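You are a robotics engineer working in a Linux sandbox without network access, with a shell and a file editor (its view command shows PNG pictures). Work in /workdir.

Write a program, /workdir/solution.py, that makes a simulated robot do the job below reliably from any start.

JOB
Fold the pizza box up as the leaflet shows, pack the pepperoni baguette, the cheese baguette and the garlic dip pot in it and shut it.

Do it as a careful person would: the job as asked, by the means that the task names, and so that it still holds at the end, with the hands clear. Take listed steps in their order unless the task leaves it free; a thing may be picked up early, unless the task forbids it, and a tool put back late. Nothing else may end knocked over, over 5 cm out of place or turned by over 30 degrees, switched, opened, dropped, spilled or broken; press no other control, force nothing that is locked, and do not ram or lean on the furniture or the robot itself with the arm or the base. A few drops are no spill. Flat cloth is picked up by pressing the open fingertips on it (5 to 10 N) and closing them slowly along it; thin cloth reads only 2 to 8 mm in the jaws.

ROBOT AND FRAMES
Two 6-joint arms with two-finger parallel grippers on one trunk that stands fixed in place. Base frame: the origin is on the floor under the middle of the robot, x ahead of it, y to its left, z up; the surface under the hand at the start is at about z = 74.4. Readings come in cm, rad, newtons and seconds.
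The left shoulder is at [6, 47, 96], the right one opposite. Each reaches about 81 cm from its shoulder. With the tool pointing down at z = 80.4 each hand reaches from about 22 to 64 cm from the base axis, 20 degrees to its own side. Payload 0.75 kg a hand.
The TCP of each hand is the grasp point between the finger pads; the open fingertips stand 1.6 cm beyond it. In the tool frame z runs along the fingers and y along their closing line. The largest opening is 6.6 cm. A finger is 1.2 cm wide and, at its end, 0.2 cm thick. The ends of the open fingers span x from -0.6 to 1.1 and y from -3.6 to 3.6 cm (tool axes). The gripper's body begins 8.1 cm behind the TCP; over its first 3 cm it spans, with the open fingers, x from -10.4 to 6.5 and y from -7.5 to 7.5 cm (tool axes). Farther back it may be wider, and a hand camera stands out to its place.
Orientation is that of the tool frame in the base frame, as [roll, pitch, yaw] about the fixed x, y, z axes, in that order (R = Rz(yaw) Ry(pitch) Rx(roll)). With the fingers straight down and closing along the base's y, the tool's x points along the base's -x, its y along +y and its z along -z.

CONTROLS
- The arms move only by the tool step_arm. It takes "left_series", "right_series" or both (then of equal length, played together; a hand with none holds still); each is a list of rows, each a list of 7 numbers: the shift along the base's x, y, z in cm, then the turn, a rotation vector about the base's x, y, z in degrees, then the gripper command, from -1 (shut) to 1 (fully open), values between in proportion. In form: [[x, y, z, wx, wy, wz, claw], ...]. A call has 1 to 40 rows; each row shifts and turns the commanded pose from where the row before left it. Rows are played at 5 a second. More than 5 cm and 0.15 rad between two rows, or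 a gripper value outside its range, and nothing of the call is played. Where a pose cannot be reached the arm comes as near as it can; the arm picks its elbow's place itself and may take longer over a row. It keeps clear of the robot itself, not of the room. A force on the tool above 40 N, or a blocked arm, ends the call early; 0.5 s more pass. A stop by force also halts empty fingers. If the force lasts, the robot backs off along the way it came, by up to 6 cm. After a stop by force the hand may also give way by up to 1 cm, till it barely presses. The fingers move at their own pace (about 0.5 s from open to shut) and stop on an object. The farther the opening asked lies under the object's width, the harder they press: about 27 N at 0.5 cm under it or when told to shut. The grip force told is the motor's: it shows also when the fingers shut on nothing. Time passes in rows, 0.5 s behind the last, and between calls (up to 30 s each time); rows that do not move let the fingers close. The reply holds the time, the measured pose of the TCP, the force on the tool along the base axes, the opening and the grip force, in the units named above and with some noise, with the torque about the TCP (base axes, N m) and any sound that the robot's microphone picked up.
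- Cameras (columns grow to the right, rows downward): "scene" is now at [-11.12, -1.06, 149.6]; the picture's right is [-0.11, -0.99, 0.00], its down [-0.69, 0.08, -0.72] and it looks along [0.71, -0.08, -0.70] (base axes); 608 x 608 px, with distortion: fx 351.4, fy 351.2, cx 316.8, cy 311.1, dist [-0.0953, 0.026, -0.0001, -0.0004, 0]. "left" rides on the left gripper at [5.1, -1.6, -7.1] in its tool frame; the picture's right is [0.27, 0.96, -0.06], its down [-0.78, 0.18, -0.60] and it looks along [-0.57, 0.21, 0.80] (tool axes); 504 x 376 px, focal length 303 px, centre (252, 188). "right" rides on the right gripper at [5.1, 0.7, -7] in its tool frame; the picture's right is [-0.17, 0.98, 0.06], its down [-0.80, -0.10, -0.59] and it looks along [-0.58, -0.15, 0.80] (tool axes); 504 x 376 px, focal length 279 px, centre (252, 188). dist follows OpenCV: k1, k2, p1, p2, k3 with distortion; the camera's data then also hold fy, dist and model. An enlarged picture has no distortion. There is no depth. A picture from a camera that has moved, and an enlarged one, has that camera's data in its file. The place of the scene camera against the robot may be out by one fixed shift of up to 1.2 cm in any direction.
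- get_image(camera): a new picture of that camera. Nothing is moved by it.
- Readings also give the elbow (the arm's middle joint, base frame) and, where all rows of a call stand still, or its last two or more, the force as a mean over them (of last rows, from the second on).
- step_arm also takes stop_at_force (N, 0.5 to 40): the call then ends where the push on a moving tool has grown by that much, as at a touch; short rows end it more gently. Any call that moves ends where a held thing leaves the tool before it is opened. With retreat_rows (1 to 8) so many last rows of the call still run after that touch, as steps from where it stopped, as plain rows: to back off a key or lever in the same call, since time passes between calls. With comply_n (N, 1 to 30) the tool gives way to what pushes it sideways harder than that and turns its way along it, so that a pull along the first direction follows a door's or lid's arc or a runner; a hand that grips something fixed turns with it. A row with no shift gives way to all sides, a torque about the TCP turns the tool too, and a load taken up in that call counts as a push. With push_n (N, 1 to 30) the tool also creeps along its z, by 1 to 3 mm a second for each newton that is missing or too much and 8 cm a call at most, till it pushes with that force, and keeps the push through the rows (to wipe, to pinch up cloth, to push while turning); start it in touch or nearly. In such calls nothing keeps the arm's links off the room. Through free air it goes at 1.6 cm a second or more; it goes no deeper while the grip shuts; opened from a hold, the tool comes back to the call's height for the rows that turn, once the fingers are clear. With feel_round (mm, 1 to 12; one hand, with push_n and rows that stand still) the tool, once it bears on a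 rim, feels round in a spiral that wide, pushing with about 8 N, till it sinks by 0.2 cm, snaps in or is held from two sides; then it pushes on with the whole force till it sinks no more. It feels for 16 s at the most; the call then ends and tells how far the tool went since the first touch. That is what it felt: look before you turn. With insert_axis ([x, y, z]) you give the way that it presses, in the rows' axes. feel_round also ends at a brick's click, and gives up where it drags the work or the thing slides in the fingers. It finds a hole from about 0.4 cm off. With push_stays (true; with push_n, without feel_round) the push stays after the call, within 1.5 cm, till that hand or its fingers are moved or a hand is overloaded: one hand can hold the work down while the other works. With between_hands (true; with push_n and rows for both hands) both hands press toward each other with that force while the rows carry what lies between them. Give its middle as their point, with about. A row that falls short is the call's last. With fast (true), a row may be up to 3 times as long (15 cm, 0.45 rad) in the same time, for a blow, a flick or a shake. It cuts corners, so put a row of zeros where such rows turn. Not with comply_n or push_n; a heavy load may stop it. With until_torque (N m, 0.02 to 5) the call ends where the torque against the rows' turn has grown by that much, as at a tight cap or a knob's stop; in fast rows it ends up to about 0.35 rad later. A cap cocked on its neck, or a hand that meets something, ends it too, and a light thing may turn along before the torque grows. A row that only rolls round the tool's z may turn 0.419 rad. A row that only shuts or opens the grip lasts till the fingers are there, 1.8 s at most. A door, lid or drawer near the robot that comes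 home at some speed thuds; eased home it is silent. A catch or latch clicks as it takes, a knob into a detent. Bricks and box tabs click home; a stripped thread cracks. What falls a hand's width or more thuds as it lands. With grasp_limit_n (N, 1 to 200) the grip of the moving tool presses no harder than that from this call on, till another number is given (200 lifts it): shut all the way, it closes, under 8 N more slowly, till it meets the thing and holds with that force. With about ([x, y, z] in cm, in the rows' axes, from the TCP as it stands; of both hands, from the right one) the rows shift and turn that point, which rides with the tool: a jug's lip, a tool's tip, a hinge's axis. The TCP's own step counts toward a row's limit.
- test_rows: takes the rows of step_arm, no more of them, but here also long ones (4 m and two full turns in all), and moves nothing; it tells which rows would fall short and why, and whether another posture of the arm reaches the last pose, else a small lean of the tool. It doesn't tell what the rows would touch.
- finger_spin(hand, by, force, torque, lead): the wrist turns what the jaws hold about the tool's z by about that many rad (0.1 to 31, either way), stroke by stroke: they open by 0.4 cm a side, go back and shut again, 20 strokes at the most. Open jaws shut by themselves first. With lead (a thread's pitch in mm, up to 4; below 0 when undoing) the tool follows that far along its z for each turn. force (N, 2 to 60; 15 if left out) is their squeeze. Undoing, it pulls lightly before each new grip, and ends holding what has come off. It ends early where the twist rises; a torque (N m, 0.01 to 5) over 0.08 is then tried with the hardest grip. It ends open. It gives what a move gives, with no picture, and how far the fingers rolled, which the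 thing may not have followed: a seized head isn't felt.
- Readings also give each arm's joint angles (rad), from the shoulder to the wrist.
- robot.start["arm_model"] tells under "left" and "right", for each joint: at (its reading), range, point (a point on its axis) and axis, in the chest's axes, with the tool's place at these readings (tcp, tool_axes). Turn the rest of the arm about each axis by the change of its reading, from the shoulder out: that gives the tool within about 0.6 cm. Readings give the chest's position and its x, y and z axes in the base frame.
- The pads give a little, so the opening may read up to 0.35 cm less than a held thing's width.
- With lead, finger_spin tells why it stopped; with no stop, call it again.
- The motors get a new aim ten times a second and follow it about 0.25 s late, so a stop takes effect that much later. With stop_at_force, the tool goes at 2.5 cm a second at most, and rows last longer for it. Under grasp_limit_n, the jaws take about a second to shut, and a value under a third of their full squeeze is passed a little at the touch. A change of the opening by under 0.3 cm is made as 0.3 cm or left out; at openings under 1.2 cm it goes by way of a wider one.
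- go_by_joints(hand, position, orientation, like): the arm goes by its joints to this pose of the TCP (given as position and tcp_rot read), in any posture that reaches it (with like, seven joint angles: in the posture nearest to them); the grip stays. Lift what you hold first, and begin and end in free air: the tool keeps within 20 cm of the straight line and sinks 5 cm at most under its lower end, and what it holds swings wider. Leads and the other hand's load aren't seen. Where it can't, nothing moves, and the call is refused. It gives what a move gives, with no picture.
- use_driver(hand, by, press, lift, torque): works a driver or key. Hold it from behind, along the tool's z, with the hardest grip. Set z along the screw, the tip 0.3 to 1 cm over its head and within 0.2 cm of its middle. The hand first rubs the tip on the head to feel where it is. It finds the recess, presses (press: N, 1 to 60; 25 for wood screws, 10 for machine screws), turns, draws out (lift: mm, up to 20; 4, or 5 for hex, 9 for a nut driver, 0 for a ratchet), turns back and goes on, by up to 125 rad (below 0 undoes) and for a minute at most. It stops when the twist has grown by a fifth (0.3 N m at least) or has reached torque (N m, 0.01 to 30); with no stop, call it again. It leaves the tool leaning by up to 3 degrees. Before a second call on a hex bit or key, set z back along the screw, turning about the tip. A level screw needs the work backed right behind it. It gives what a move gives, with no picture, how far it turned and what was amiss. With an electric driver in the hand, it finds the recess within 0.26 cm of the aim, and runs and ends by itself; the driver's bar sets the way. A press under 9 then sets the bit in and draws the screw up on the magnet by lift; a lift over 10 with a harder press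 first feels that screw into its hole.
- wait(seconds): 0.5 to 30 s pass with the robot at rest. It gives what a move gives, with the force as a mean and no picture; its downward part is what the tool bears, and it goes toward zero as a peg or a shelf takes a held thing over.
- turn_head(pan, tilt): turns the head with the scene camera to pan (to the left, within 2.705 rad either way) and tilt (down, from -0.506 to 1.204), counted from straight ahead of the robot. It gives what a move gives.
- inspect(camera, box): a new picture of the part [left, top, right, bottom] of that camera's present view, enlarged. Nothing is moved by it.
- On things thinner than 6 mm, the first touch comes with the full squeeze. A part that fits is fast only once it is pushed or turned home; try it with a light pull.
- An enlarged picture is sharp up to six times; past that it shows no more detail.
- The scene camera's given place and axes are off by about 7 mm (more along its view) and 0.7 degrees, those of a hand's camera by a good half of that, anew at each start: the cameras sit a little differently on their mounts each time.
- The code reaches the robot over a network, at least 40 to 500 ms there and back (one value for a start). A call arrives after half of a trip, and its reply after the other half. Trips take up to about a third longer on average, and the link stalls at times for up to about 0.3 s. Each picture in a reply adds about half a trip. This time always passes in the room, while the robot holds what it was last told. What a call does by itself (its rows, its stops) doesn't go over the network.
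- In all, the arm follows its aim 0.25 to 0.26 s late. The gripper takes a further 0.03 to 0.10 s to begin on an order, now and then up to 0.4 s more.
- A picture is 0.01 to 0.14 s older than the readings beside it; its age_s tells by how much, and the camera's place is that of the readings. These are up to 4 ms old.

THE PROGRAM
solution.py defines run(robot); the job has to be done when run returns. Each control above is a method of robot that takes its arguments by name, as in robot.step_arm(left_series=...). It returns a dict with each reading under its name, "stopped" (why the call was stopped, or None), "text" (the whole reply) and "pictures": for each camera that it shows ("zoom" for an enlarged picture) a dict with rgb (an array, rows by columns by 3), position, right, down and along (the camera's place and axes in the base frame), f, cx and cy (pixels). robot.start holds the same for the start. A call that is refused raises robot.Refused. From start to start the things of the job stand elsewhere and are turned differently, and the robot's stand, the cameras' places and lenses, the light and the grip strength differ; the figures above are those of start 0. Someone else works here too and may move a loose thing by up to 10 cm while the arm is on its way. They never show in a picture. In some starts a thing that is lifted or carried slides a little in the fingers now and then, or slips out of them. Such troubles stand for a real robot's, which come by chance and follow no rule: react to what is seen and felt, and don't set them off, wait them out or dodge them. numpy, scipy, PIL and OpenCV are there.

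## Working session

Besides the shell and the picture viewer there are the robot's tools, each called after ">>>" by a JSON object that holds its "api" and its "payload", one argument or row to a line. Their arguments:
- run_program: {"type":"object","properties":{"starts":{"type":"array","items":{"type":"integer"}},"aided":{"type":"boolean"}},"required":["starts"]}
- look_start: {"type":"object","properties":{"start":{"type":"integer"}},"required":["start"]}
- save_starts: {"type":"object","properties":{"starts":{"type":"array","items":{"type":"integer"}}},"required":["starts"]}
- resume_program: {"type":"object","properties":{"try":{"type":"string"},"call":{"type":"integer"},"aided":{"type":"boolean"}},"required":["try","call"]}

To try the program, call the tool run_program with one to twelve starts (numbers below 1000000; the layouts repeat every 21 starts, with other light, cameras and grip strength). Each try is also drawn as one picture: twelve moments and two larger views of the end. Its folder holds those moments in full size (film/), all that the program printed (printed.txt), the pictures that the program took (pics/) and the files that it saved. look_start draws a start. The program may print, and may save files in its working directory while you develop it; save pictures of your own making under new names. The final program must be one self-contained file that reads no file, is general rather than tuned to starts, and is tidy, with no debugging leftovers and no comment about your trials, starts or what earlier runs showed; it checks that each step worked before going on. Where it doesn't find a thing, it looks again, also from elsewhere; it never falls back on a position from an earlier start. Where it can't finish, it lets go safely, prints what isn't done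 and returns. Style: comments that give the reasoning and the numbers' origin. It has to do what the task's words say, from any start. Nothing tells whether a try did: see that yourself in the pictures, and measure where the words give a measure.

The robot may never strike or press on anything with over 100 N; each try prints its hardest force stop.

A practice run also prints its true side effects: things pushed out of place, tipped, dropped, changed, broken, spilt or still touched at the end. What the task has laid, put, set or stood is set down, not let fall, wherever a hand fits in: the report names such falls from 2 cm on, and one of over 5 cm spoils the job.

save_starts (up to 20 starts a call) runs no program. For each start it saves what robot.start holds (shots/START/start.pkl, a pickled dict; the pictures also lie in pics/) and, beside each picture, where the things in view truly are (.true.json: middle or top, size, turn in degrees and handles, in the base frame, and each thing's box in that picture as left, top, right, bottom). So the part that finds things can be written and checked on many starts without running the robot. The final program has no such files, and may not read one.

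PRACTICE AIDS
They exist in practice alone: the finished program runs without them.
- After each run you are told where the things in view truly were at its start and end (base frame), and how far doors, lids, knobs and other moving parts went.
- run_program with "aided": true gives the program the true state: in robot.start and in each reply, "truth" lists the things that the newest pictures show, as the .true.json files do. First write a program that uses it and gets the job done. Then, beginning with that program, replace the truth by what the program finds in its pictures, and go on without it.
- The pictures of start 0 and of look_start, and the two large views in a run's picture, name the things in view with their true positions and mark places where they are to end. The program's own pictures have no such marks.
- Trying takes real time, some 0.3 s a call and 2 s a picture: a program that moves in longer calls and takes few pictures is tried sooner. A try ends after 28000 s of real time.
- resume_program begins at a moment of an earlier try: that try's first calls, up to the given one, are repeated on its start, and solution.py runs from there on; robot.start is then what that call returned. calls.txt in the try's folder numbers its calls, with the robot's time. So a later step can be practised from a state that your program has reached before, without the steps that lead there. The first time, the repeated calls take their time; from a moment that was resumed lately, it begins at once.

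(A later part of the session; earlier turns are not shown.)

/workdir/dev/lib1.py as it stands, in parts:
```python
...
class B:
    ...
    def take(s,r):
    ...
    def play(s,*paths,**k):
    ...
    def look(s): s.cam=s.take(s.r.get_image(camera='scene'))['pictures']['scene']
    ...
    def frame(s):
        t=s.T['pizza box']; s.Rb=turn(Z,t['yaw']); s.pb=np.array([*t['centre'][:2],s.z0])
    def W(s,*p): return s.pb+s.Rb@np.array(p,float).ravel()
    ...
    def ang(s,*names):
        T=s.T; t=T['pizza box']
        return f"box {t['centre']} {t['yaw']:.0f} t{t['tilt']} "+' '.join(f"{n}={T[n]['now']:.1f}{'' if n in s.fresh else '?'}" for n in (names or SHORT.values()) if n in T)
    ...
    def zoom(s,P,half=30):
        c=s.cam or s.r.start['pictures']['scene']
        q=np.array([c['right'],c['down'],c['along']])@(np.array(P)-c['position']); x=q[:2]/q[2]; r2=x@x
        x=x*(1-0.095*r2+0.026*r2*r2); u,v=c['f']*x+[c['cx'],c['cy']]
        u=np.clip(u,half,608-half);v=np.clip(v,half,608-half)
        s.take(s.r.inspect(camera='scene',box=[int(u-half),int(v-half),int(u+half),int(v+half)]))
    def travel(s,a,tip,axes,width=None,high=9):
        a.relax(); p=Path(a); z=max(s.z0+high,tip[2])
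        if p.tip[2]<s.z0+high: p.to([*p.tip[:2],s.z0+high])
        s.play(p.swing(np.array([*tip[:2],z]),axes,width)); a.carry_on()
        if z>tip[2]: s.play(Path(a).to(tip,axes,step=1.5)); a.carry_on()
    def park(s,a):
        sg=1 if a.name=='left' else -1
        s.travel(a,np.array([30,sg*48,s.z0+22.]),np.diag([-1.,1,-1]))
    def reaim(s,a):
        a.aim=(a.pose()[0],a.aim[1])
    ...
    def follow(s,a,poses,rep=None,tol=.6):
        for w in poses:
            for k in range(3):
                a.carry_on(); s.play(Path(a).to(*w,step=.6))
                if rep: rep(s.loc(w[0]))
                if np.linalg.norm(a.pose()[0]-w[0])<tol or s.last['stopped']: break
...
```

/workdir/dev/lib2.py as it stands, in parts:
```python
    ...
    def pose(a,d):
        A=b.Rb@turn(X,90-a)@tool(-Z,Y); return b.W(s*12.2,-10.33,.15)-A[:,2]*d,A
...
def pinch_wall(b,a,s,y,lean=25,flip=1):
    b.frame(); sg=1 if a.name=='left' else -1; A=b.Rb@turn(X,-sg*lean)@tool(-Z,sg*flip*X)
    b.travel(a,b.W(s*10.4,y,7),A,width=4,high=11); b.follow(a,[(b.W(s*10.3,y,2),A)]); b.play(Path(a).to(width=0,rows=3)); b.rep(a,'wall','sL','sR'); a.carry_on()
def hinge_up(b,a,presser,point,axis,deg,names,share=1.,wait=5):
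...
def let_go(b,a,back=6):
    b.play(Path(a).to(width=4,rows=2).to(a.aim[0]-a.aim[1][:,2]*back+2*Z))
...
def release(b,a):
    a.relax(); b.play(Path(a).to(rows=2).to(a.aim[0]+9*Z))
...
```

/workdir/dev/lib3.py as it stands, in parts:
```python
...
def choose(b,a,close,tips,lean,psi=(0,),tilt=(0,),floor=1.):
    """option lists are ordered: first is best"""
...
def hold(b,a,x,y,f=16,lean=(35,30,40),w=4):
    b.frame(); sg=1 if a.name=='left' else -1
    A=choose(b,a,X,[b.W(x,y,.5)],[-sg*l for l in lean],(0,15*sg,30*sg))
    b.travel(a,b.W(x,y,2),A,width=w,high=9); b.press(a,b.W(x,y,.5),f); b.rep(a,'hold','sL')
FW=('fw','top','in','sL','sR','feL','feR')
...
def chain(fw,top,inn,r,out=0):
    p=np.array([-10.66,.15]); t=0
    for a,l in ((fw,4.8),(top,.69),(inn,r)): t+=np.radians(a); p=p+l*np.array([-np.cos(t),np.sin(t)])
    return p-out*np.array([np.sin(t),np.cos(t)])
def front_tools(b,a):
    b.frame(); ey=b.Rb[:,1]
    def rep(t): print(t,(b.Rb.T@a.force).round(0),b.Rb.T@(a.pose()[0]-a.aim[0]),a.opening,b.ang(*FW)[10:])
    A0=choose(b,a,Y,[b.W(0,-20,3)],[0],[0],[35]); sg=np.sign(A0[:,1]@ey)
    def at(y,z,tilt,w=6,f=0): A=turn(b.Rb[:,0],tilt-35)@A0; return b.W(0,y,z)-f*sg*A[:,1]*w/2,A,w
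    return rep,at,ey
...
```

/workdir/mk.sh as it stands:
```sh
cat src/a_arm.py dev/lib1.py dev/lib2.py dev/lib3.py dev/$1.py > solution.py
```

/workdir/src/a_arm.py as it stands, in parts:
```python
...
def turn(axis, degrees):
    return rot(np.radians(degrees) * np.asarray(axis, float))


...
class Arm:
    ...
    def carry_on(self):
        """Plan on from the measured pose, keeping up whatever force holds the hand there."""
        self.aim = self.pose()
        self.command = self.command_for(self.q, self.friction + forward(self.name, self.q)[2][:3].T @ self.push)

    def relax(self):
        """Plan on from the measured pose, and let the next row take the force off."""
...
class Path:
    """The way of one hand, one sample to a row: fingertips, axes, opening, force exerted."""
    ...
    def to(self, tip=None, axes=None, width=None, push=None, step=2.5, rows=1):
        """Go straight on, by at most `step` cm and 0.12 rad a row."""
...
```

```bash
cd /workdir && grep -n -E "get_image|inspect" runs/039_start0/calls.txt | tail -7; cat >> dev/lib3.py <<'E'
def roll_over(b,a,r=3.7):
    rep,at,ey=front_tools(b,a); fw=b.T['fw']['now']
    b.travel(a,*at(-22,6,50,6.6,-1),high=11); b.follow(a,[at(-16,1.3,50,6.6,-1),at(*chain(fw-5,0,0,-1.5,.2),50,6.6,-1)],tol=.3); a.carry_on(); p=Path(a)
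    for t in np.linspace(fw,80,8): p.to(*at(*chain(t,0,0,-1.5,.2),50,6.6,-1),push=5*(ey*np.sin(np.radians(t))+Z*np.cos(np.radians(t))),step=.6)
    b.play(p); rep('80'); o=chain(89,0,0,-1.5,.25)
    b.follow(a,[at(*o,52,4.9,-1)],tol=.15); rep('89')
    for top,inn in ((10,65),(15,76),(22,83),(35,87),(48,88),(62,90),(76,90),(90,90)):
        i=chain(89,top,inn,r,.2); d=i-[o[0],min(o[1],i[1])]; tilt=np.degrees(np.arctan2(d[1],d[0]))
        a.carry_on(); b.play(Path(a).to(*at(*i,tilt,np.hypot(*d),1),push=-6*Z*np.sin(np.radians(top+inn))*(inn>70)+ey*3*(inn<70),step=.5,rows=3)); rep(top+inn)
        if b.last['stopped']: break
    b.zoom(b.W(0,-10,3),60)
    b.play(Path(a).to(width=0,rows=4)); rep('shut')
    a.relax(); b.play(Path(a).to(width=3,rows=3).to(a.aim[0]+8*Z)); rep('off')
E
cat > dev/e27.py <<'E'
def run(robot):
    b=B(robot,0,74.38); b.look(); b.frame(); L,R=b.L,b.R
    roll_over(b,R)
    release(b,L); b.park(R); b.park(L); b.look(); print(b.ang()); b.zoom(b.pb,90); b.look()
E
sh mk.sh e27
```

```text
168:168 481.3 s get_image
180:180 524.3 s inspect
183:183 531.5 s get_image
188:188 544.5 s inspect
194:194 560.0 s get_image
195:195 560.7 s inspect
196:196 561.4 s get_image
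```

>>> {"api": "resume_program", "payload": {
  "try": "039_start0",
  "call": 183,
  "aided": true
}}

```text
start 0: the program ran to its end; ended at 585 s after 25 calls; force stops 0; side effects: none; picture: runs/040_start0/film.png
truly, at the start (base frame, cm): pizza box middle [41.9, -10.1, 74.5], turned -8.0 degrees; pepperoni baguette middle [44.8, -55.5, 75.6], turned -104.0 degrees; pizza box inside top [41.9, -10.0, 74.7], turned -8.0 degrees; cheese baguette middle [33.3, -50.2, 75.6], turned -112.0 degrees; garlic dip pot middle [41.2, 39.2, 75.5], turned -126.0 degrees; pizza box left back ear middle [31.2, 4.5, 74.5], turned to 0.0 degrees (shut 90.0, open 0.0); pizza box left side middle [29.4, -8.4, 74.5], turned to 0.0 degrees (shut 90.0, open 0.0); pizza box back wall middle [43.6, 2.8, 74.5], turned to -0.0 degrees (shut 90.0, open 0.0); pizza box left lid wing middle [33.9, 17.1, 74.5], turned to 0.0 degrees (shut 90.0, open 0.0); pizza box inner wall middle [39.3, -28.5, 74.5], turned to 0.0 degrees (shut 90.0, open 0.0); pizza box wall top middle [39.7, -25.8, 74.5], turned to 0.0 degrees (shut 90.0, open 0.0); baking tray middle [40.0, -52.2, 74.9], turned 73.0 degrees; pizza box front wall middle [40.1, -23.1, 74.5], turned to -0.0 degrees (shut 90.0, open 0.0); pizza box lid middle [45.3, 15.2, 74.5], turned to 0.0 degrees (shut 90.0, open 0.0); pizza box left front ear middle [27.6, -21.6, 74.5], turned to -0.0 degrees (shut 90.0, open 0.0); pizza box right back ear middle [56.0, 1.1, 74.5], turned to 0.0 degrees (shut 90.0, open 0.0)
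truly, at the end (base frame, cm): pizza box middle [42.5, -9.7, 74.5], turned -12.0 degrees; pepperoni baguette middle [44.8, -55.5, 75.6], turned -104.0 degrees; pizza box inside top [42.5, -9.5, 74.7], turned -12.0 degrees; cheese baguette middle [33.3, -50.2, 75.6], turned -112.0 degrees; garlic dip pot middle [41.2, 39.2, 75.5], turned -126.0 degrees; baking tray middle [40.0, -52.2, 74.9], turned 73.0 degrees; pizza box wall top middle [39.7, -23.1, 78.7], turned to 28.6 degrees (shut 90.0, open 0.0); pizza box inner wall middle [40.2, -21.1, 80.1], turned to 72.4 degrees (shut 90.0, open 0.0); pizza box front wall middle [40.1, -21.6, 76.4], turned to 51.8 degrees (shut 90.0, open 0.0); pizza box left front ear middle [33.0, -18.3, 77.3], turned to 89.0 degrees (shut 90.0, open 0.0); pizza box lid flap middle [50.0, 27.3, 74.6], turned to 0.0 degrees (shut 90.0, open 0.0); pizza box right front ear middle [47.7, -21.3, 77.2], turned to 89.0 degrees (shut 90.0, open 0.0); pizza box left lid wing middle [36.3, 18.1, 74.7], turned to 1.3 degrees (shut 90.0, open 0.0); pizza box lid middle [47.6, 15.4, 74.7], turned to -2.0 degrees (shut 90.0, open 0.0)
truly, parts that move: pizza box left back ear turns from 90 (shut) to 0 (open) degrees: 0 at the start, 0 to 92.6 on the way, 92.5 at the end; pizza box left side turns from 90 (shut) to 0 (open) degrees: 0 at the start, 0 to 87.7 on the way, 83.3 at the end; pizza box back wall turns from 90 (shut) to 0 (open) degrees: -0 at the start, -0 to 1.8 on the way, 1.8 at the end; pizza box left lid wing turns from 90 (shut) to 0 (open) degrees: 0 at the start, 0 to 1.3 on the way, 1.3 at the end; pizza box inner wall turns from 90 (shut) to 0 (open) degrees: 0 at the start, 0 to 124.7 on the way, 72.4 at the end; pizza box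 wall top turns from 90 (shut) to 0 (open) degrees: 0 at the start, 0 to 58.3 on the way, 28.6 at the end; pizza box front wall turns from 90 (shut) to 0 (open) degrees: -0 at the start, -0 to 90.6 on the way, 51.8 at the end; pizza box lid turns from 90 (shut) to 0 (open) degrees: 0 at the start, -2 to 0 on the way, -2 at the end
  chose right (0, 0, 35, 1, np.float64(0.0))
80 [-1. -4. -5.] [0.03 0.29 0.24] 6.59  -9.6, 74.5] -12 t0 fw=82.3 top=5.6 in=53.2 sL=83.3 sR=76.0 feL=92.7 feR=91.2
89 [2. 1. 1.] [-0.13  0.06 -0.02] 4.86  -9.6, 74.5] -12 t0 fw=86.5 top=5.5 in=53.6 sL=83.2 sR=76.2 feL=93.5 feR=92.0
75 [ 2. -0. -6.] [0.   0.01 0.06] 4.61  -9.6, 74.5] -12 t0 fw=87.2 top=7.5 in=68.9 sL=83.2 sR=76.2 feL=93.5 feR=92.0
91 [-4. -2.  9.] [ 0.05 -0.31 -0.43] 4.43  -9.6, 74.5] -12 t0 fw=85.7 top=10.5 in=88.9 sL=83.2 sR=79.9 feL=93.5 feR=95.5
105 [-5. -6.  6.] [ 0.08 -0.5  -0.51] 4.14  -9.6, 74.5] -12 t0 fw=86.0 top=12.3 in=102.3 sL=84.1 sR=84.6 feL=91.8 feR=92.9
122 [-7. -8.  5.] [ 0.05 -0.18 -0.08] 3.82  -9.6, 74.5] -12 t0 fw=87.3 top=13.0 in=109.6 sL=84.6 sR=85.1 feL=89.9 feR=90.7
136 [1. 1. 7.] [-0.05 -0.03  0.14] 3.3  -9.6, 74.5] -12 t0 fw=89.7 top=12.7 in=119.5 sL=84.5 sR=85.2 feL=89.6 feR=89.6
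152 [ 1.  1. 13.] [-0.04  0.17  0.5 ] 2.9  -9.6, 74.5] -12 t0 fw=90.5 top=18.3 in=121.7 sL=85.1 sR=85.5 feL=90.4 feR=90.5
166 [-1. -0. 14.] [0.2  0.15 0.19] 2.13  -9.6, 74.5] -12 t0 fw=90.5 top=33.1 in=124.7 sL=86.7 sR=86.7 feL=89.9 feR=89.9
180 [2. 2. 8.] [0.23 0.1  0.02] 1.17  -9.6, 74.5] -12 t0 fw=90.6 top=50.9 in=123.1 sL=87.4 sR=87.4 feL=89.9 feR=89.9
shut [2. 2. 6.] [ 0.17 -0.06 -0.18] 0.83  -9.6, 74.5] -12 t0 fw=90.6 top=58.3 in=121.0 sL=87.7 sR=87.7 feL=90.0 feR=90.0
off [ 2.  2. -8.] [0.12 0.33 0.2 ] 3.02  -9.6, 74.5] -12 t0 fw=51.8 top=28.6 in=72.4 sL=83.3 sR=85.6 feL=89.0 feR=89.0
box [42.5, -9.7, 74.5] -12 t0 sL=83.3? sR=85.6? feL=89.0 feR=89.0 beL=92.5? fw=51.8 top=28.6 in=72.4 bw=1.8? lid=-2.0 wL=1.3 flap=0.0
```

```bash
cd /workdir; grep -n -E "get_image|inspect" runs/040_start0/calls.txt | tail -5
cat > dev/e28.py <<'E'
def run(robot):
    b=B(robot,0,74.38); b.look(); b.frame(); L,R=b.L,b.R
    rep,at,ey=front_tools(b,R); R.width=0
    b.play(Path(R).to(*at(-10.35,2,0,0),step=.2)); rep('up')
    for z in (1.7,1.4,1.1,.8):
        R.carry_on(); b.play(Path(R).to(*at(-10.35,z,0,0),push=-10*Z,step=.2)); rep(z); print(b.last['text'][-150:])
    b.take(robot.wait(seconds=30)); rep('waited'); R.relax()
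    for k in range(2):
        b.play(Path(R).to(width=1.6,rows=2).to(*at(-10.1,2.6,0,1.6),step=.4).to(*at(-10.35,2.6,0,0),rows=3)); rep('up')
        R.carry_on(); b.play(Path(R).to(*at(-10.35,.9,0,0),push=-10*Z,step=.2)); rep('down'); R.relax()
    b.play(Path(R).to(width=1.4,rows=2).to(R.aim[0]+5*b.Rb[:,0]+.3*Z,step=.8).to(width=0,rows=3)); rep('moved')
    release(b,L); A=choose(b,L,X,[b.W(-7,-10.1,5)],[-40],[15])
    b.travel(L,b.W(-7,-10.1,7),A,width=0,high=9); b.look(); b.follow(L,[(b.W(-7,-10.1,5.7),A)],tol=.2)
    for f in (4,8,12,16,20):
        b.reaim(L); b.play(Path(L).to(push=-f*Z,rows=2)); b.rep(L,f,*FW[:3])
    b.zoom(b.W(0,-10,3),70); release(b,L); R.relax(); b.play(Path(R).to(width=3,rows=3).to(R.aim[0]+8*Z)); rep('off')
    b.park(R); b.park(L); b.look(); print(b.ang()); b.zoom(b.pb,90); b.look()
E
sh mk.sh e28
```

```text
184:184 532.2 s get_image
200:200 566.5 s inspect
206:206 582.9 s get_image
207:207 583.6 s inspect
208:208 584.3 s get_image
```

>>> {"api": "resume_program", "payload": {
  "try": "040_start0",
  "call": 201,
  "aided": true
}}

```text
start 0: the program ran to its end; ended at 662 s after 30 calls; force stops 1, the hardest at 40 N; side effects: none; picture: runs/041_start0/film.png
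truly, at the start (base frame, cm): pizza box middle [41.9, -10.1, 74.5], turned -8.0 degrees; pepperoni baguette middle [44.8, -55.5, 75.6], turned -104.0 degrees; pizza box inside top [41.9, -10.0, 74.7], turned -8.0 degrees; cheese baguette middle [33.3, -50.2, 75.6], turned -112.0 degrees; garlic dip pot middle [41.2, 39.2, 75.5], turned -126.0 degrees; pizza box left back ear middle [31.2, 4.5, 74.5], turned to 0.0 degrees (shut 90.0, open 0.0); pizza box left side middle [29.4, -8.4, 74.5], turned to 0.0 degrees (shut 90.0, open 0.0); pizza box back wall middle [43.6, 2.8, 74.5], turned to -0.0 degrees (shut 90.0, open 0.0); pizza box left lid wing middle [33.9, 17.1, 74.5], turned to 0.0 degrees (shut 90.0, open 0.0); pizza box inner wall middle [39.3, -28.5, 74.5], turned to 0.0 degrees (shut 90.0, open 0.0); pizza box wall top middle [39.7, -25.8, 74.5], turned to 0.0 degrees (shut 90.0, open 0.0); baking tray middle [40.0, -52.2, 74.9], turned 73.0 degrees; pizza box front wall middle [40.1, -23.1, 74.5], turned to -0.0 degrees (shut 90.0, open 0.0); pizza box lid middle [45.3, 15.2, 74.5], turned to 0.0 degrees (shut 90.0, open 0.0); pizza box left front ear middle [27.6, -21.6, 74.5], turned to -0.0 degrees (shut 90.0, open 0.0); pizza box right back ear middle [56.0, 1.1, 74.5], turned to 0.0 degrees (shut 90.0, open 0.0)
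truly, at the end (base frame, cm): pizza box middle [45.5, -8.9, 74.5], turned -10.0 degrees; pepperoni baguette middle [44.8, -55.5, 75.6], turned -104.0 degrees; pizza box inside top [45.5, -8.7, 74.7], turned -10.0 degrees; cheese baguette middle [33.3, -50.2, 75.6], turned -112.0 degrees; garlic dip pot middle [41.2, 39.2, 75.5], turned -126.0 degrees; baking tray middle [40.0, -52.2, 74.9], turned 73.0 degrees; pizza box wall top middle [43.2, -22.4, 78.7], turned to 34.1 degrees (shut 90.0, open 0.0); pizza box inner wall middle [43.6, -20.2, 79.9], turned to 72.5 degrees (shut 90.0, open 0.0); pizza box left front ear middle [36.4, -18.0, 77.3], turned to 87.7 degrees (shut 90.0, open 0.0); pizza box front wall middle [43.5, -20.9, 76.4], turned to 52.1 degrees (shut 90.0, open 0.0); pizza box lid flap middle [51.8, 28.3, 74.9], turned to 0.0 degrees (shut 90.0, open 0.0); pizza box left lid wing middle [38.4, 18.6, 74.9], turned to 1.3 degrees (shut 90.0, open 0.0); pizza box right front ear middle [51.1, -20.4, 77.2], turned to 87.8 degrees (shut 90.0, open 0.0); pizza box lid middle [49.8, 16.3, 74.8], turned to -2.0 degrees (shut 90.0, open 0.0)
truly, parts that move: pizza box left back ear turns from 90 (shut) to 0 (open) degrees: 0 at the start, 0 to 92.5 on the way, 92.5 at the end; pizza box left side turns from 90 (shut) to 0 (open) degrees: 0 at the start, 0 to 88 on the way, 83.4 at the end; pizza box back wall turns from 90 (shut) to 0 (open) degrees: -0 at the start, -0 to 2.5 on the way, 2.5 at the end; pizza box left lid wing turns from 90 (shut) to 0 (open) degrees: 0 at the start, 0 to 1.3 on the way, 1.3 at the end; pizza box inner wall turns from 90 (shut) to 0 (open) degrees: 0 at the start, 0 to 124.7 on the way, 72.5 at the end; pizza box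 wall top turns from 90 (shut) to 0 (open) degrees: 0 at the start, 0 to 60.3 on the way, 34.1 at the end; pizza box front wall turns from 90 (shut) to 0 (open) degrees: -0 at the start, -0 to 90.6 on the way, 52.1 at the end; pizza box lid turns from 90 (shut) to 0 (open) degrees: 0 at the start, -2.8 to 0 on the way, -2 at the end
-0.03, 0.01, 96.0]
chest axes: [[1.0, 0.0, 0.0004], [0.0, 1.0, -0.0001], [-0.0004, 0.0001, 1.0]]
head pan, tilt: [-0.11, 0.773]
1.1 [-6. -9.  8.] [-0.09 -0.23 -0.02] 0.85  -9.8, 74.5] -12 t0 fw=90.5 top=59.6 in=119.8 sL=87.9 sR=87.9 feL=90.0? feR=90.0
2.269, -3.84]
chest position: [-0.05, 0.0, 96.0]
chest axes: [[1.0, 0.0, 0.0006], [0.0, 1.0, 0.0], [-0.0006, 0.0, 1.0]]
head pan, tilt: [-0.11, 0.773]
0.8 [-2. -4. 14.] [-0.06 -0.22  0.22] 0.85  -9.8, 74.5] -12 t0 fw=90.5 top=59.9 in=119.5 sL=87.9 sR=87.9 feL=90.0? feR=90.0
.84]
chest position: [-0.05, 0.01, 96.01]
chest axes: [[1.0, 0.0, 0.0007], [0.0, 1.0, 0.0001], [-0.0007, -0.0001, 1.0]]
head pan, tilt: [-0.11, 0.773]
waited [-2. -5. 10.] [ 0.03 -0.17  0.19] 0.83  -9.7, 74.5] -12 t0 fw=90.5 top=60.3 in=119.2 sL=88.0 sR=88.0 feL=90.0? feR=90.0
up [ 12.  12. -21.] [ 0.31 -0.11 -0.57] 0.83  -9.7, 74.5] -12 t0 fw=90.6 top=57.1 in=121.8 sL=87.7 sR=87.7 feL=90.0? feR=90.0
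down [ 0. -8. 23.] [ 0.36 -0.14  1.1 ] 0.83  -9.7, 74.5] -12 t0 fw=90.5 top=59.7 in=119.7 sL=87.8 sR=87.8 feL=90.0? feR=90.0
up [ 12.  11. -18.] [0.82 0.   0.  ] 0.83  -9.7, 74.5] -12 t0 fw=90.6 top=55.4 in=122.7 sL=87.6 sR=87.6 feL=90.0? feR=90.0
down [ -6. -12.  27.] [ 0.89 -0.1   1.69] 0.82  -9.7, 74.5] -12 t0 fw=90.5 top=59.8 in=119.6 sL=87.8 sR=87.8 feL=90.0? feR=90.0
moved [-7. -4.  5.] [-0.54  1.21  0.62] 0.93  -9.1, 74.5] -7 t0 fw=90.5 top=52.0 in=122.5 sL=87.6 sR=87.7 feL=90.0? feR=89.9
  chose left (-40, 15, 0, 1, np.float64(0.0))
4 [-7.16 -9.83  5.19] e [-0.06  0.15 -0.41] F [ 7. -7. 10.] w 0.0 box [45.1, -9.5, 74.6] -11 t0 fw=90.5 top=55.5 in=121.0
8 [-7.15 -9.8   5.16] e [ 0.01  0.03 -0.02] F [ 11. -12.  17.] w 0.0 box [45.1, -9.5, 74.6] -11 t0 fw=90.5 top=55.5 in=121.0
12 [-7.14 -9.79  5.16] e [ 0.01  0.01 -0.01] F [ 15. -16.  22.] w 0.0 box [45.1, -9.5, 74.6] -11 t0 fw=90.5 top=55.5 in=121.0
16 [-7.13 -9.79  5.15] e [ 0.01  0.   -0.01] F [ 10. -11.  28.] w 0.0 box [45.1, -9.5, 74.6] -11 t0 fw=90.5 top=55.6 in=121.0
STOP stopped in row 2 (left hand): the force on the tool passed its limit at 40 N (the readings are from after the stop); the commanded pose is now the mea
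20 [-7.17 -9.84  5.21] e [0. 0. 0.] F [-4.  4.  2.] w 0.0 box [45.1, -9.5, 74.6] -11 t0 fw=90.5 top=55.8 in=121.0
off [ 2.  1. -7.] [0.27 0.34 0.14] 3.01  -8.9, 74.5] -10 t0 fw=52.1 top=34.1 in=72.5 sL=83.4 sR=85.6 feL=87.7 feR=87.8
box [45.5, -8.9, 74.5] -10 t0 sL=83.4? sR=85.6? feL=87.7 feR=87.8 beL=92.5? fw=52.1 top=34.1 in=72.5 bw=2.5? lid=-2.0 wL=1.3 flap=0.0
```

```bash
cd /workdir; cat >> dev/lib3.py <<'E'
def crease_front(b,a,wait=30,d=.45):
    rep,at,ey=front_tools(b,a)
    b.travel(a,*at(-22.3,1.5,35,6,-1)); b.follow(a,[at(-20,.8,35,6,-1)]); a.carry_on(); p=Path(a)
    for t,r in ((15,9.2),(30,8.8),(40,8.5)): p.to(*at(*chain(t,0,0,r-5.5),40,4,-1),step=.8)
    b.play(p.to(*at(*chain(42,0,0,2),48,1.3),rows=4)); rep('up')
    b.follow(a,[at(*chain(42,0,0,-.69-d),48,1.3)],tol=.15); a.carry_on(); b.play(Path(a).to(width=0,rows=3)); rep('pinch')
    for fw,top in ((42,30),(38,60),(25,100)):
        a.carry_on(); b.play(Path(a).to(*at(*chain(fw,top,0,-.69-d),90-fw-top,0),push=-2*Z,step=.4)); rep(fw)
    b.take(b.r.wait(seconds=wait)); b.zoom(b.W(0,-10,3),90); a.carry_on()
    b.play(Path(a).to(*at(*chain(22,58,0,-.69-d),10,0),push=0*Z,step=.7).to(width=3,rows=2).to(*at(*chain(22,58,0,6),10,3))); rep('off')
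E
cat > dev/e29.py <<'E'
def run(robot):
    b=B(robot,0,74.38); b.look(); b.frame(); L,R=b.L,b.R
    pinch_wall(b,R,1,-6); b.play(Path(R).to(R.aim[0]-.3*b.Rb[:,0])); b.play(Path(R).to(width=3,rows=3).to(R.aim[0]+6*Z))
    crease_front(b,R); b.look(); roll_over(b,R)
    release(b,L); b.park(R); b.park(L); b.look(); print(b.ang()); b.zoom(b.pb,90); b.look()
E
sh mk.sh e29
```

```text
(no output)
```

>>> {"api": "resume_program", "payload": {
  "try": "038_start0",
  "call": 167,
  "aided": true
}}

```text
start 0: the program ran to its end; ended at 602 s after 44 calls; force stops 0; side effects: none; picture: runs/042_start0/film.png
truly, at the start (base frame, cm): pizza box middle [41.9, -10.1, 74.5], turned -8.0 degrees; pepperoni baguette middle [44.8, -55.5, 75.6], turned -104.0 degrees; pizza box inside top [41.9, -10.0, 74.7], turned -8.0 degrees; cheese baguette middle [33.3, -50.2, 75.6], turned -112.0 degrees; garlic dip pot middle [41.2, 39.2, 75.5], turned -126.0 degrees; pizza box left back ear middle [31.2, 4.5, 74.5], turned to 0.0 degrees (shut 90.0, open 0.0); pizza box left side middle [29.4, -8.4, 74.5], turned to 0.0 degrees (shut 90.0, open 0.0); pizza box back wall middle [43.6, 2.8, 74.5], turned to -0.0 degrees (shut 90.0, open 0.0); pizza box left lid wing middle [33.9, 17.1, 74.5], turned to 0.0 degrees (shut 90.0, open 0.0); pizza box inner wall middle [39.3, -28.5, 74.5], turned to 0.0 degrees (shut 90.0, open 0.0); pizza box wall top middle [39.7, -25.8, 74.5], turned to 0.0 degrees (shut 90.0, open 0.0); baking tray middle [40.0, -52.2, 74.9], turned 73.0 degrees; pizza box front wall middle [40.1, -23.1, 74.5], turned to -0.0 degrees (shut 90.0, open 0.0); pizza box lid middle [45.3, 15.2, 74.5], turned to 0.0 degrees (shut 90.0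, open 0.0); pizza box left front ear middle [27.6, -21.6, 74.5], turned to -0.0 degrees (shut 90.0, open 0.0); pizza box right back ear middle [56.0, 1.1, 74.5], turned to 0.0 degrees (shut 90.0, open 0.0)
truly, at the end (base frame, cm): pizza box middle [42.8, -9.7, 74.5], turned -11.0 degrees; pepperoni baguette middle [44.8, -55.5, 75.6], turned -104.0 degrees; pizza box inside top [42.9, -9.5, 74.7], turned -11.0 degrees; cheese baguette middle [33.3, -50.2, 75.6], turned -112.0 degrees; garlic dip pot middle [41.2, 39.2, 75.5], turned -126.0 degrees; baking tray middle [40.0, -52.2, 74.9], turned 73.0 degrees; pizza box wall top middle [40.3, -23.0, 78.6], turned to 61.1 degrees (shut 90.0, open 0.0); pizza box inner wall middle [40.7, -21.0, 80.2], turned to 35.0 degrees (shut 90.0, open 0.0); pizza box front wall middle [40.6, -21.7, 76.4], turned to 50.1 degrees (shut 90.0, open 0.0); pizza box left front ear middle [33.5, -18.4, 77.3], turned to 89.8 degrees (shut 90.0, open 0.0); pizza box lid flap middle [49.8, 27.4, 75.4], turned to 0.0 degrees (shut 90.0, open 0.0); pizza box right front ear middle [48.2, -21.2, 77.2], turned to 89.4 degrees (shut 90.0, open 0.0); pizza box left lid wing middle [36.3, 18.0, 75.1], turned to 1.3 degrees (shut 90.0, open 0.0); pizza box lid middle [47.6, 15.5, 75.1], turned to -1.7 degrees (shut 90.0, open 0.0)
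truly, parts that move: pizza box left back ear turns from 90 (shut) to 0 (open) degrees: 0 at the start, 0 to 92.6 on the way, 92.5 at the end; pizza box left side turns from 90 (shut) to 0 (open) degrees: 0 at the start, 0 to 91.8 on the way, 83.4 at the end; pizza box back wall turns from 90 (shut) to 0 (open) degrees: -0 at the start, -0 to 3.2 on the way, 3.2 at the end; pizza box left lid wing turns from 90 (shut) to 0 (open) degrees: 0 at the start, 0 to 1.3 on the way, 1.3 at the end; pizza box inner wall turns from 90 (shut) to 0 (open) degrees: 0 at the start, 0 to 68.9 on the way, 35 at the end; pizza box wall top turns from 90 (shut) to 0 (open) degrees: 0 at the start, 0 to 102.9 on the way, 61.1 at the end; pizza box front wall turns from 90 (shut) to 0 (open) degrees: -0 at the start, -0 to 90.5 on the way, 50.1 at the end; pizza box lid turns from 90 (shut) to 0 (open) degrees: 0 at the start, -2.3 to 0 on the way, -1.7 at the end
wall [10.19 -5.96  1.93] e [-0.11  0.04 -0.07] F [-2. -4.  3.] w 0.19 box [42.5, -9.7, 74.5] -12 t0 sL=83.3 sR=89.7
  chose right (0, 0, 35, 1, np.float64(0.0))
up [0. 0. 4.] [ 0.   -0.23 -0.12] 1.36  -9.7, 74.5] -11 t0 fw=31.0 top=5.8 in=5.0 sL=83.3 sR=85.6 feL=92.7 feR=91.2
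pinch [ 8.  0. -5.] [-0.04  0.02  0.04] 0.22  -9.6, 74.5] -12 t0 fw=39.1 top=2.7 in=1.3 sL=83.3 sR=85.6 feL=92.7 feR=91.2
42 [-7. -9. 12.] [-0.14  0.32  0.38] 0.38  -9.6, 74.5] -12 t0 fw=45.9 top=18.1 in=1.3 sL=83.3 sR=85.6 feL=92.7 feR=91.2
38 [ -6. -10.   8.] [-0.05 -0.28 -0.32] 0.46  -9.6, 74.5] -12 t0 fw=27.5 top=72.7 in=1.3 sL=83.3 sR=85.6 feL=92.7 feR=91.2
25 [ -6. -11.  10.] [-0.03  0.12 -0.01] 0.22  -9.6, 74.5] -12 t0 fw=17.1 top=100.7 in=5.3 sL=83.3 sR=85.6 feL=92.7 feR=91.2
off [ 1.  1. -7.] [-0.18  0.33  0.07] 3.02  -9.6, 74.5] -11 t0 fw=15.0 top=60.4 in=1.5 sL=83.3 sR=85.6 feL=92.7 feR=91.2
  chose right (0, 0, 35, 1, np.float64(0.0))
80 [  1.  -4. -11.] [0.06 0.29 0.15] 6.59  -9.6, 74.5] -11 t0 fw=82.0 top=60.4 in=1.5 sL=83.3 sR=85.6 feL=92.7 feR=91.2
89 [-8. -6.  5.] [-0.03  0.06 -0.01] 4.91  -9.6, 74.5] -11 t0 fw=87.0 top=59.6 in=1.4 sL=83.3 sR=85.6 feL=93.7 feR=92.1
75 [ 2. -1. -8.] [ 0.07 -0.13  0.03] 4.61  -9.6, 74.5] -11 t0 fw=85.0 top=68.5 in=2.1 sL=83.4 sR=85.6 feL=93.5 feR=92.0
91 [-5. -5.  6.] [ 0.09 -0.79 -0.78] 4.37  -9.6, 74.5] -11 t0 fw=77.1 top=95.8 in=7.9 sL=89.9 sR=89.9 feL=91.5 feR=88.8
105 [ -8. -12.  11.] [ 0.18 -0.71 -0.13] 4.32  -9.6, 74.5] -11 t0 fw=77.7 top=92.6 in=13.9 sL=90.2 sR=90.0 feL=92.1 feR=89.5
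122 [-11. -18.  17.] [ 0.23 -0.14  0.38] 3.98  -9.6, 74.5] -11 t0 fw=86.2 top=89.3 in=20.8 sL=91.8 sR=91.4 feL=99.7 feR=97.6
136 [ -5. -11.  28.] [0.27 0.01 0.85] 3.82  -9.6, 74.5] -11 t0 fw=86.4 top=85.0 in=32.1 sL=91.7 sR=91.6 feL=97.3 feR=96.7
STOP stopped in row 4 (right hand): the held thing left the tool; the commanded pose is now the measured one
152 [3. 2. 0.] [0. 0. 0.] 2.46  -9.6, 74.5] -11 t0 fw=89.4 top=96.7 in=61.2 sL=90.2 sR=90.3 feL=90.0 feR=90.0
shut [6. 6. 2.] [0.02 0.05 0.01] 2.26  -9.4, 74.5] -11 t0 fw=88.7 top=92.0 in=68.9 sL=89.9 sR=90.2 feL=89.5 feR=89.5
off [ 2.  1. -7.] [0.56 0.44 0.6 ] 3.07  -9.7, 74.5] -11 t0 fw=50.1 top=61.1 in=35.0 sL=83.4 sR=85.6 feL=89.8 feR=89.4
box [42.8, -9.7, 74.5] -11 t0 sL=83.4? sR=85.6? feL=89.8 feR=89.4 beL=92.5? fw=50.1 top=61.1 in=35.0 bw=3.2? lid=-1.7 wL=1.3 flap=0.0
```

```bash
cd /workdir; grep -n -E "get_image|inspect" runs/042_start0/calls.txt | tail -6
cat > dev/e30.py <<'E'
def run(robot):
    b=B(robot,0,74.38); b.look(); b.frame(); L,R=b.L,b.R
    rep,at,ey=front_tools(b,R); b.play(Path(L).to(push=-6*Z,rows=2)); b.reaim(L); b.play(Path(L).to(push=-16*Z,rows=2))
    R.carry_on(); b.follow(R,[at(-10.95,.9,0,3.2,-1)],tol=.15); rep('low')
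    R.carry_on(); b.play(Path(R).to(*at(-9.9,.9,0,0),rows=4)); rep('shut')
    for y,z,t in ((-10.1,.9,0),(-10.3,.9,0),(-10.35,1,5),(-10.35,1.1,10),(-10.35,.8,0),(-10.35,.7,-5)):
        R.carry_on(); b.play(Path(R).to(*at(y,z,t,0),rows=3)); rep((y,z,t))
    b.zoom(b.W(0,-10,3),70); R.relax(); b.play(Path(R).to(width=3,rows=3).to(R.aim[0]+8*Z)); rep('off'); release(b,L)
    b.park(R); b.park(L); b.look(); print(b.ang()); b.zoom(b.pb,90); b.look()
E
sh mk.sh e30
```

```text
187:187 547.9 s inspect
189:189 552.4 s get_image
203:203 583.8 s inspect
209:209 600.3 s get_image
210:210 601.0 s inspect
211:211 601.7 s get_image
```

>>> {"api": "resume_program", "payload": {
  "try": "042_start0",
  "call": 203,
  "aided": true
}}

```text
start 0: the program ran to its end; ended at 619 s after 21 calls; force stops 0; side effects: none; picture: runs/043_start0/film.png
truly, at the start (base frame, cm): pizza box middle [41.9, -10.1, 74.5], turned -8.0 degrees; pepperoni baguette middle [44.8, -55.5, 75.6], turned -104.0 degrees; pizza box inside top [41.9, -10.0, 74.7], turned -8.0 degrees; cheese baguette middle [33.3, -50.2, 75.6], turned -112.0 degrees; garlic dip pot middle [41.2, 39.2, 75.5], turned -126.0 degrees; pizza box left back ear middle [31.2, 4.5, 74.5], turned to 0.0 degrees (shut 90.0, open 0.0); pizza box left side middle [29.4, -8.4, 74.5], turned to 0.0 degrees (shut 90.0, open 0.0); pizza box back wall middle [43.6, 2.8, 74.5], turned to -0.0 degrees (shut 90.0, open 0.0); pizza box left lid wing middle [33.9, 17.1, 74.5], turned to 0.0 degrees (shut 90.0, open 0.0); pizza box inner wall middle [39.3, -28.5, 74.5], turned to 0.0 degrees (shut 90.0, open 0.0); pizza box wall top middle [39.7, -25.8, 74.5], turned to 0.0 degrees (shut 90.0, open 0.0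); baking tray middle [40.0, -52.2, 74.9], turned 73.0 degrees; pizza box front wall middle [40.1, -23.1, 74.5], turned to -0.0 degrees (shut 90.0, open 0.0); pizza box lid middle [45.3, 15.2, 74.5], turned to 0.0 degrees (shut 90.0, open 0.0); pizza box left front ear middle [27.6, -21.6, 74.5], turned to -0.0 degrees (shut 90.0, open 0.0); pizza box right back ear middle [56.0, 1.1, 74.5], turned to 0.0 degrees (shut 90.0, open 0.0)
truly, at the end (base frame, cm): pizza box middle [42.1, -9.7, 74.5], turned -12.0 degrees; pepperoni baguette middle [44.8, -55.5, 75.6], turned -104.0 degrees; pizza box inside top [42.2, -9.5, 74.7], turned -12.0 degrees; cheese baguette middle [33.3, -50.2, 75.6], turned -112.0 degrees; garlic dip pot middle [41.2, 39.2, 75.5], turned -126.0 degrees; baking tray middle [40.0, -52.2, 74.9], turned 73.0 degrees; pizza box wall top middle [40.0, -19.8, 79.4], turned to 81.0 degrees (shut 90.0, open 0.0); pizza box front wall middle [40.0, -20.1, 77.0], turned to 89.5 degrees (shut 90.0, open 0.0); pizza box inner wall middle [40.1, -19.4, 77.1], turned to 98.0 degrees (shut 90.0, open 0.0); pizza box lid flap middle [49.8, 27.3, 74.6], turned to 0.0 degrees (shut 90.0, open 0.0); pizza box right front ear middle [47.1, -21.3, 77.0], turned to 89.6 degrees (shut 90.0, open 0.0); pizza box left lid wing middle [36.1, 18.1, 74.7], turned to 1.3 degrees (shut 90.0, open 0.0); pizza box lid middle [47.4, 15.4, 74.7], turned to -2.3 degrees (shut 90.0, open 0.0)
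truly, parts that move: pizza box left back ear turns from 90 (shut) to 0 (open) degrees: 0 at the start, 0 to 92.6 on the way, 92.5 at the end; pizza box left side turns from 90 (shut) to 0 (open) degrees: 0 at the start, 0 to 91.8 on the way, 89.2 at the end; pizza box back wall turns from 90 (shut) to 0 (open) degrees: -0 at the start, -0 to 2.1 on the way, 2.1 at the end; pizza box left lid wing turns from 90 (shut) to 0 (open) degrees: 0 at the start, 0 to 1.3 on the way, 1.3 at the end; pizza box inner wall turns from 90 (shut) to 0 (open) degrees: 0 at the start, 0 to 109.5 on the way, 98 at the end; pizza box wall top turns from 90 (shut) to 0 (open) degrees: 0 at the start, 0 to 102.9 on the way, 81 at the end; pizza box front wall turns from 90 (shut) to 0 (open) degrees: -0 at the start, -0 to 90.5 on the way, 89.5 at the end; pizza box lid turns from 90 (shut) to 0 (open) degrees: 0 at the start, -2.3 to 0 on the way, -2.3 at the end
  chose right (0, 0, 35, 1, np.float64(0.0))
low [ 5.  9. -2.] [-0.06  0.19  0.09] 3.31  -9.5, 74.5] -11 t0 fw=88.4 top=96.3 in=53.3 sL=90.1 sR=90.2 feL=89.5 feR=89.5
shut [ 8. 13.  0.] [0.18 0.13 0.21] 1.9  -9.5, 74.5] -11 t0 fw=88.6 top=83.4 in=81.9 sL=89.7 sR=89.9 feL=89.5 feR=89.5
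(-10.1, 0.9, 0) [-1.  1.  6.] [0.19 0.16 0.25] 1.58  -9.5, 74.5] -11 t0 fw=88.9 top=76.2 in=93.5 sL=89.5 sR=89.8 feL=89.5 feR=89.5
(-10.3, 0.9, 0) [ 6. 10.  9.] [0.19 0.36 0.24] 1.57  -9.5, 74.5] -11 t0 fw=88.9 top=75.7 in=94.3 sL=89.5 sR=89.8 feL=89.5 feR=89.5
(-10.35, 1, 5) [13. 17.  0.] [0.05 0.05 0.12] 0.9  -9.6, 74.5] -11 t0 fw=89.9 top=70.7 in=109.5 sL=89.2 sR=89.6 feL=89.6 feR=89.6
(-10.35, 1.1, 10) [14. 19.  0.] [-0.18  0.06 -0.03] 1.14  -9.7, 74.5] -12 t0 fw=89.7 top=70.6 in=108.1 sL=89.2 sR=89.6 feL=89.6 feR=89.6
  ! heard click, click
(-10.35, 0.8, 0) [-8. -6. 18.] [-0.27 -0.24  0.23] 0.86  -9.8, 74.5] -12 t0 fw=89.7 top=80.5 in=99.9 sL=89.2 sR=89.6 feL=89.6 feR=89.6
(-10.35, 0.7, -5) [-12. -11.  21.] [-0.19 -0.28  0.02] 0.91  -9.8, 74.5] -12 t0 fw=90.5 top=80.6 in=99.9 sL=89.2 sR=89.6 feL=90.0 feR=90.0
off [ 1.  1. -7.] [0.94 1.24 1.03] 3.04  -9.7, 74.5] -12 t0 fw=89.5 top=81.0 in=98.0 sL=89.2 sR=89.6 feL=89.6 feR=89.6
box [42.1, -9.7, 74.5] -12 t0 sL=89.2? sR=89.6? feL=89.6 feR=89.6 beL=92.5? fw=89.5 top=81.0 in=98.0 bw=2.1? lid=-2.3 wL=1.3 flap=0.0
```

```bash
cd /workdir; tail -2 runs/043_start0/calls.txt
cat >> dev/lib3.py <<'E'
LD=('bw','lid','wL','wR','flap')
def crease_lid(b,a,presser,shift=-7):
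    rep,at,ey=front_tools(b,a)
    b.travel(a,*at(-10.3,7,0,3.5)); b.follow(a,[at(-10.3,2.5,0,3.5)]); b.play(Path(a).to(width=0,rows=3)); a.carry_on()
    Q=turn(Z,10); b.play(Path(a).to(a.aim[0]+shift*Y,Q@a.aim[1],step=.8)); b.look(); b.frame(); print(b.ang(*LD))
    hold(b,presser,0,17.5,lean=(40,)); a.carry_on()
    hinge_up(b,a,presser,(0,15.44),-X,35,LD,share=.9,wait=2); let_go(b,a); print(b.ang(*LD))
def fold_wing(b,a,h,s,wait=10):
    n='wR' if s>0 else 'wL'; b.look(); b.frame(); ex,ey=b.Rb.T[:2]; o=s*ex
    def rep(t): print(t,(b.Rb.T@a.force).round(0),b.Rb.T@(a.pose()[0]-a.aim[0]),b.ang('bw','lid',n)[4:])
    A=choose(b,a,Y,[b.W(s*13,33,1.5)],[0],[0],[-50]); sg=np.sign(A[:,1]@ey)
    def at(x,y,z): return b.W(s*x,y,z)-sg*A[:,1]*2.5,A,5
    b.travel(a,*at(13.4,36.5,1.5),high=11); b.follow(a,[at(13.4,32.8,.65)],tol=.2); rep('under')
    hold(b,h,s*3,24.5,lean=(45,),w=0); b.play(Path(h).to(push=h.push+3*o)); rep('held'); a.carry_on(); p=Path(a)
    for t in np.radians([30,40,50,58]): p.to(*at(10.4+3.5*np.cos(t),32.7,3.5*np.sin(t)-.9),push=5*(Z*np.cos(t)-o*np.sin(t)),step=.3)
    b.play(p); rep('lifted'); a.relax(); b.play(Path(a).to(*at(14.5,33,1.5),step=.6).to(*at(15,36,4))); rep('off')
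    b.frame(); c=b.W(s*9.7,31,.15); A=choose(b,a,X,[c+o*2+Z*.5],[-35,-40,-45]); Lw=4; r=3.1
    def at(x,z,w=6): return c+(x-w/2)*o+z*Z,A,w
    b.travel(a,*at(Lw+.8,1.3),high=5); b.follow(a,[at(Lw-.2,.6)],tol=.25); a.carry_on(); p=Path(a).to(push=-5*o)
    for t in np.radians([29,36,43,50,57]): p.to(*at(Lw*np.cos(t),Lw*np.sin(t)-1.05))
    b.play(p.to(*at(0,r-.3,3),push=-6*o,step=.5)); rep('pushed')
    for t in (110,130,150,168):
        a.carry_on(); t=np.radians(t); b.play(Path(a).to(*at(r*np.cos(t),r*np.sin(t)+.2,2 if t<2 else 0),push=7*(Z*np.cos(t)-o*np.sin(t)),rows=3)); rep(round(np.degrees(t)))
    b.take(b.r.wait(seconds=wait)); a.relax(); p=Path(a)
    for t in np.radians([150,125,100]): p.to(*at(r*np.cos(t),r*np.sin(t)+.3,3),step=.8)
    b.play(p.to(*at(1,3.5,3)).to(p.tip+5*Z)); release(b,h); rep('off')
def fold_flap(b,a,h,wait=30):
    b.look(); b.frame(); ex,ey=b.Rb.T[:2]
    def rep(t): print(t,(b.Rb.T@a.force).round(0),b.Rb.T@(a.pose()[0]-a.aim[0]),b.ang(*LD)[4:])
    A0=choose(b,a,Y,[b.W(0,38,1.5)],[0],[0],[-50]); sg=np.sign(A0[:,1]@ey); r=3.1
    def at(y,z,tilt,w=6): A=turn(ex,50-tilt)@A0; return b.W(0,35.74+y,z)-sg*A[:,1]*w/2,A,w
    b.travel(a,*at(7,1.5,50),high=11); b.follow(a,[at(2.8,.65,50)],tol=.2); rep('under')
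    hold(b,h,0,25,lean=(45,),w=3); b.play(Path(h).to(push=h.push+3*ey)); rep('held'); a.carry_on(); p=Path(a)
    for t,tilt in ((25,45),(45,35),(65,25),(90,25)): t=np.radians(t); p.to(*at(r*np.cos(t),r*np.sin(t),tilt,3),push=6*(Z*np.cos(t)-ey*np.sin(t)),step=.4)
    b.play(p); rep('pushed')
    for t in (110,130,150,170):
        a.carry_on(); t=np.radians(t); b.play(Path(a).to(*at(r*np.cos(t),r*np.sin(t)+.2,25,2),push=7*(Z*np.cos(t)-ey*np.sin(t)),rows=3)); rep(round(np.degrees(t)))
    b.take(b.r.wait(seconds=wait)); a.relax(); p=Path(a)
    for t in np.radians([150,125,100]): p.to(*at(r*np.cos(t),r*np.sin(t)+.3,25,3),step=.8)
    b.play(p.to(*at(1,3.5,25,3)).to(p.tip+5*Z)); release(b,h); rep('off')
E
cat > dev/e31.py <<'E'
def run(robot):
    b=B(robot,0,74.38); b.look(); b.frame(); L,R=b.L,b.R
    crease_lid(b,R,L)
    for s in (-1,1): fold_wing(b,L,R,s)
    fold_flap(b,L,R)
    b.park(R); b.park(L); b.look(); print(b.ang()); b.zoom(b.W(0,12,0),120); b.look()
E
sh mk.sh e31
```

```text
223 618.2 s inspect
224 618.9 s get_image
```

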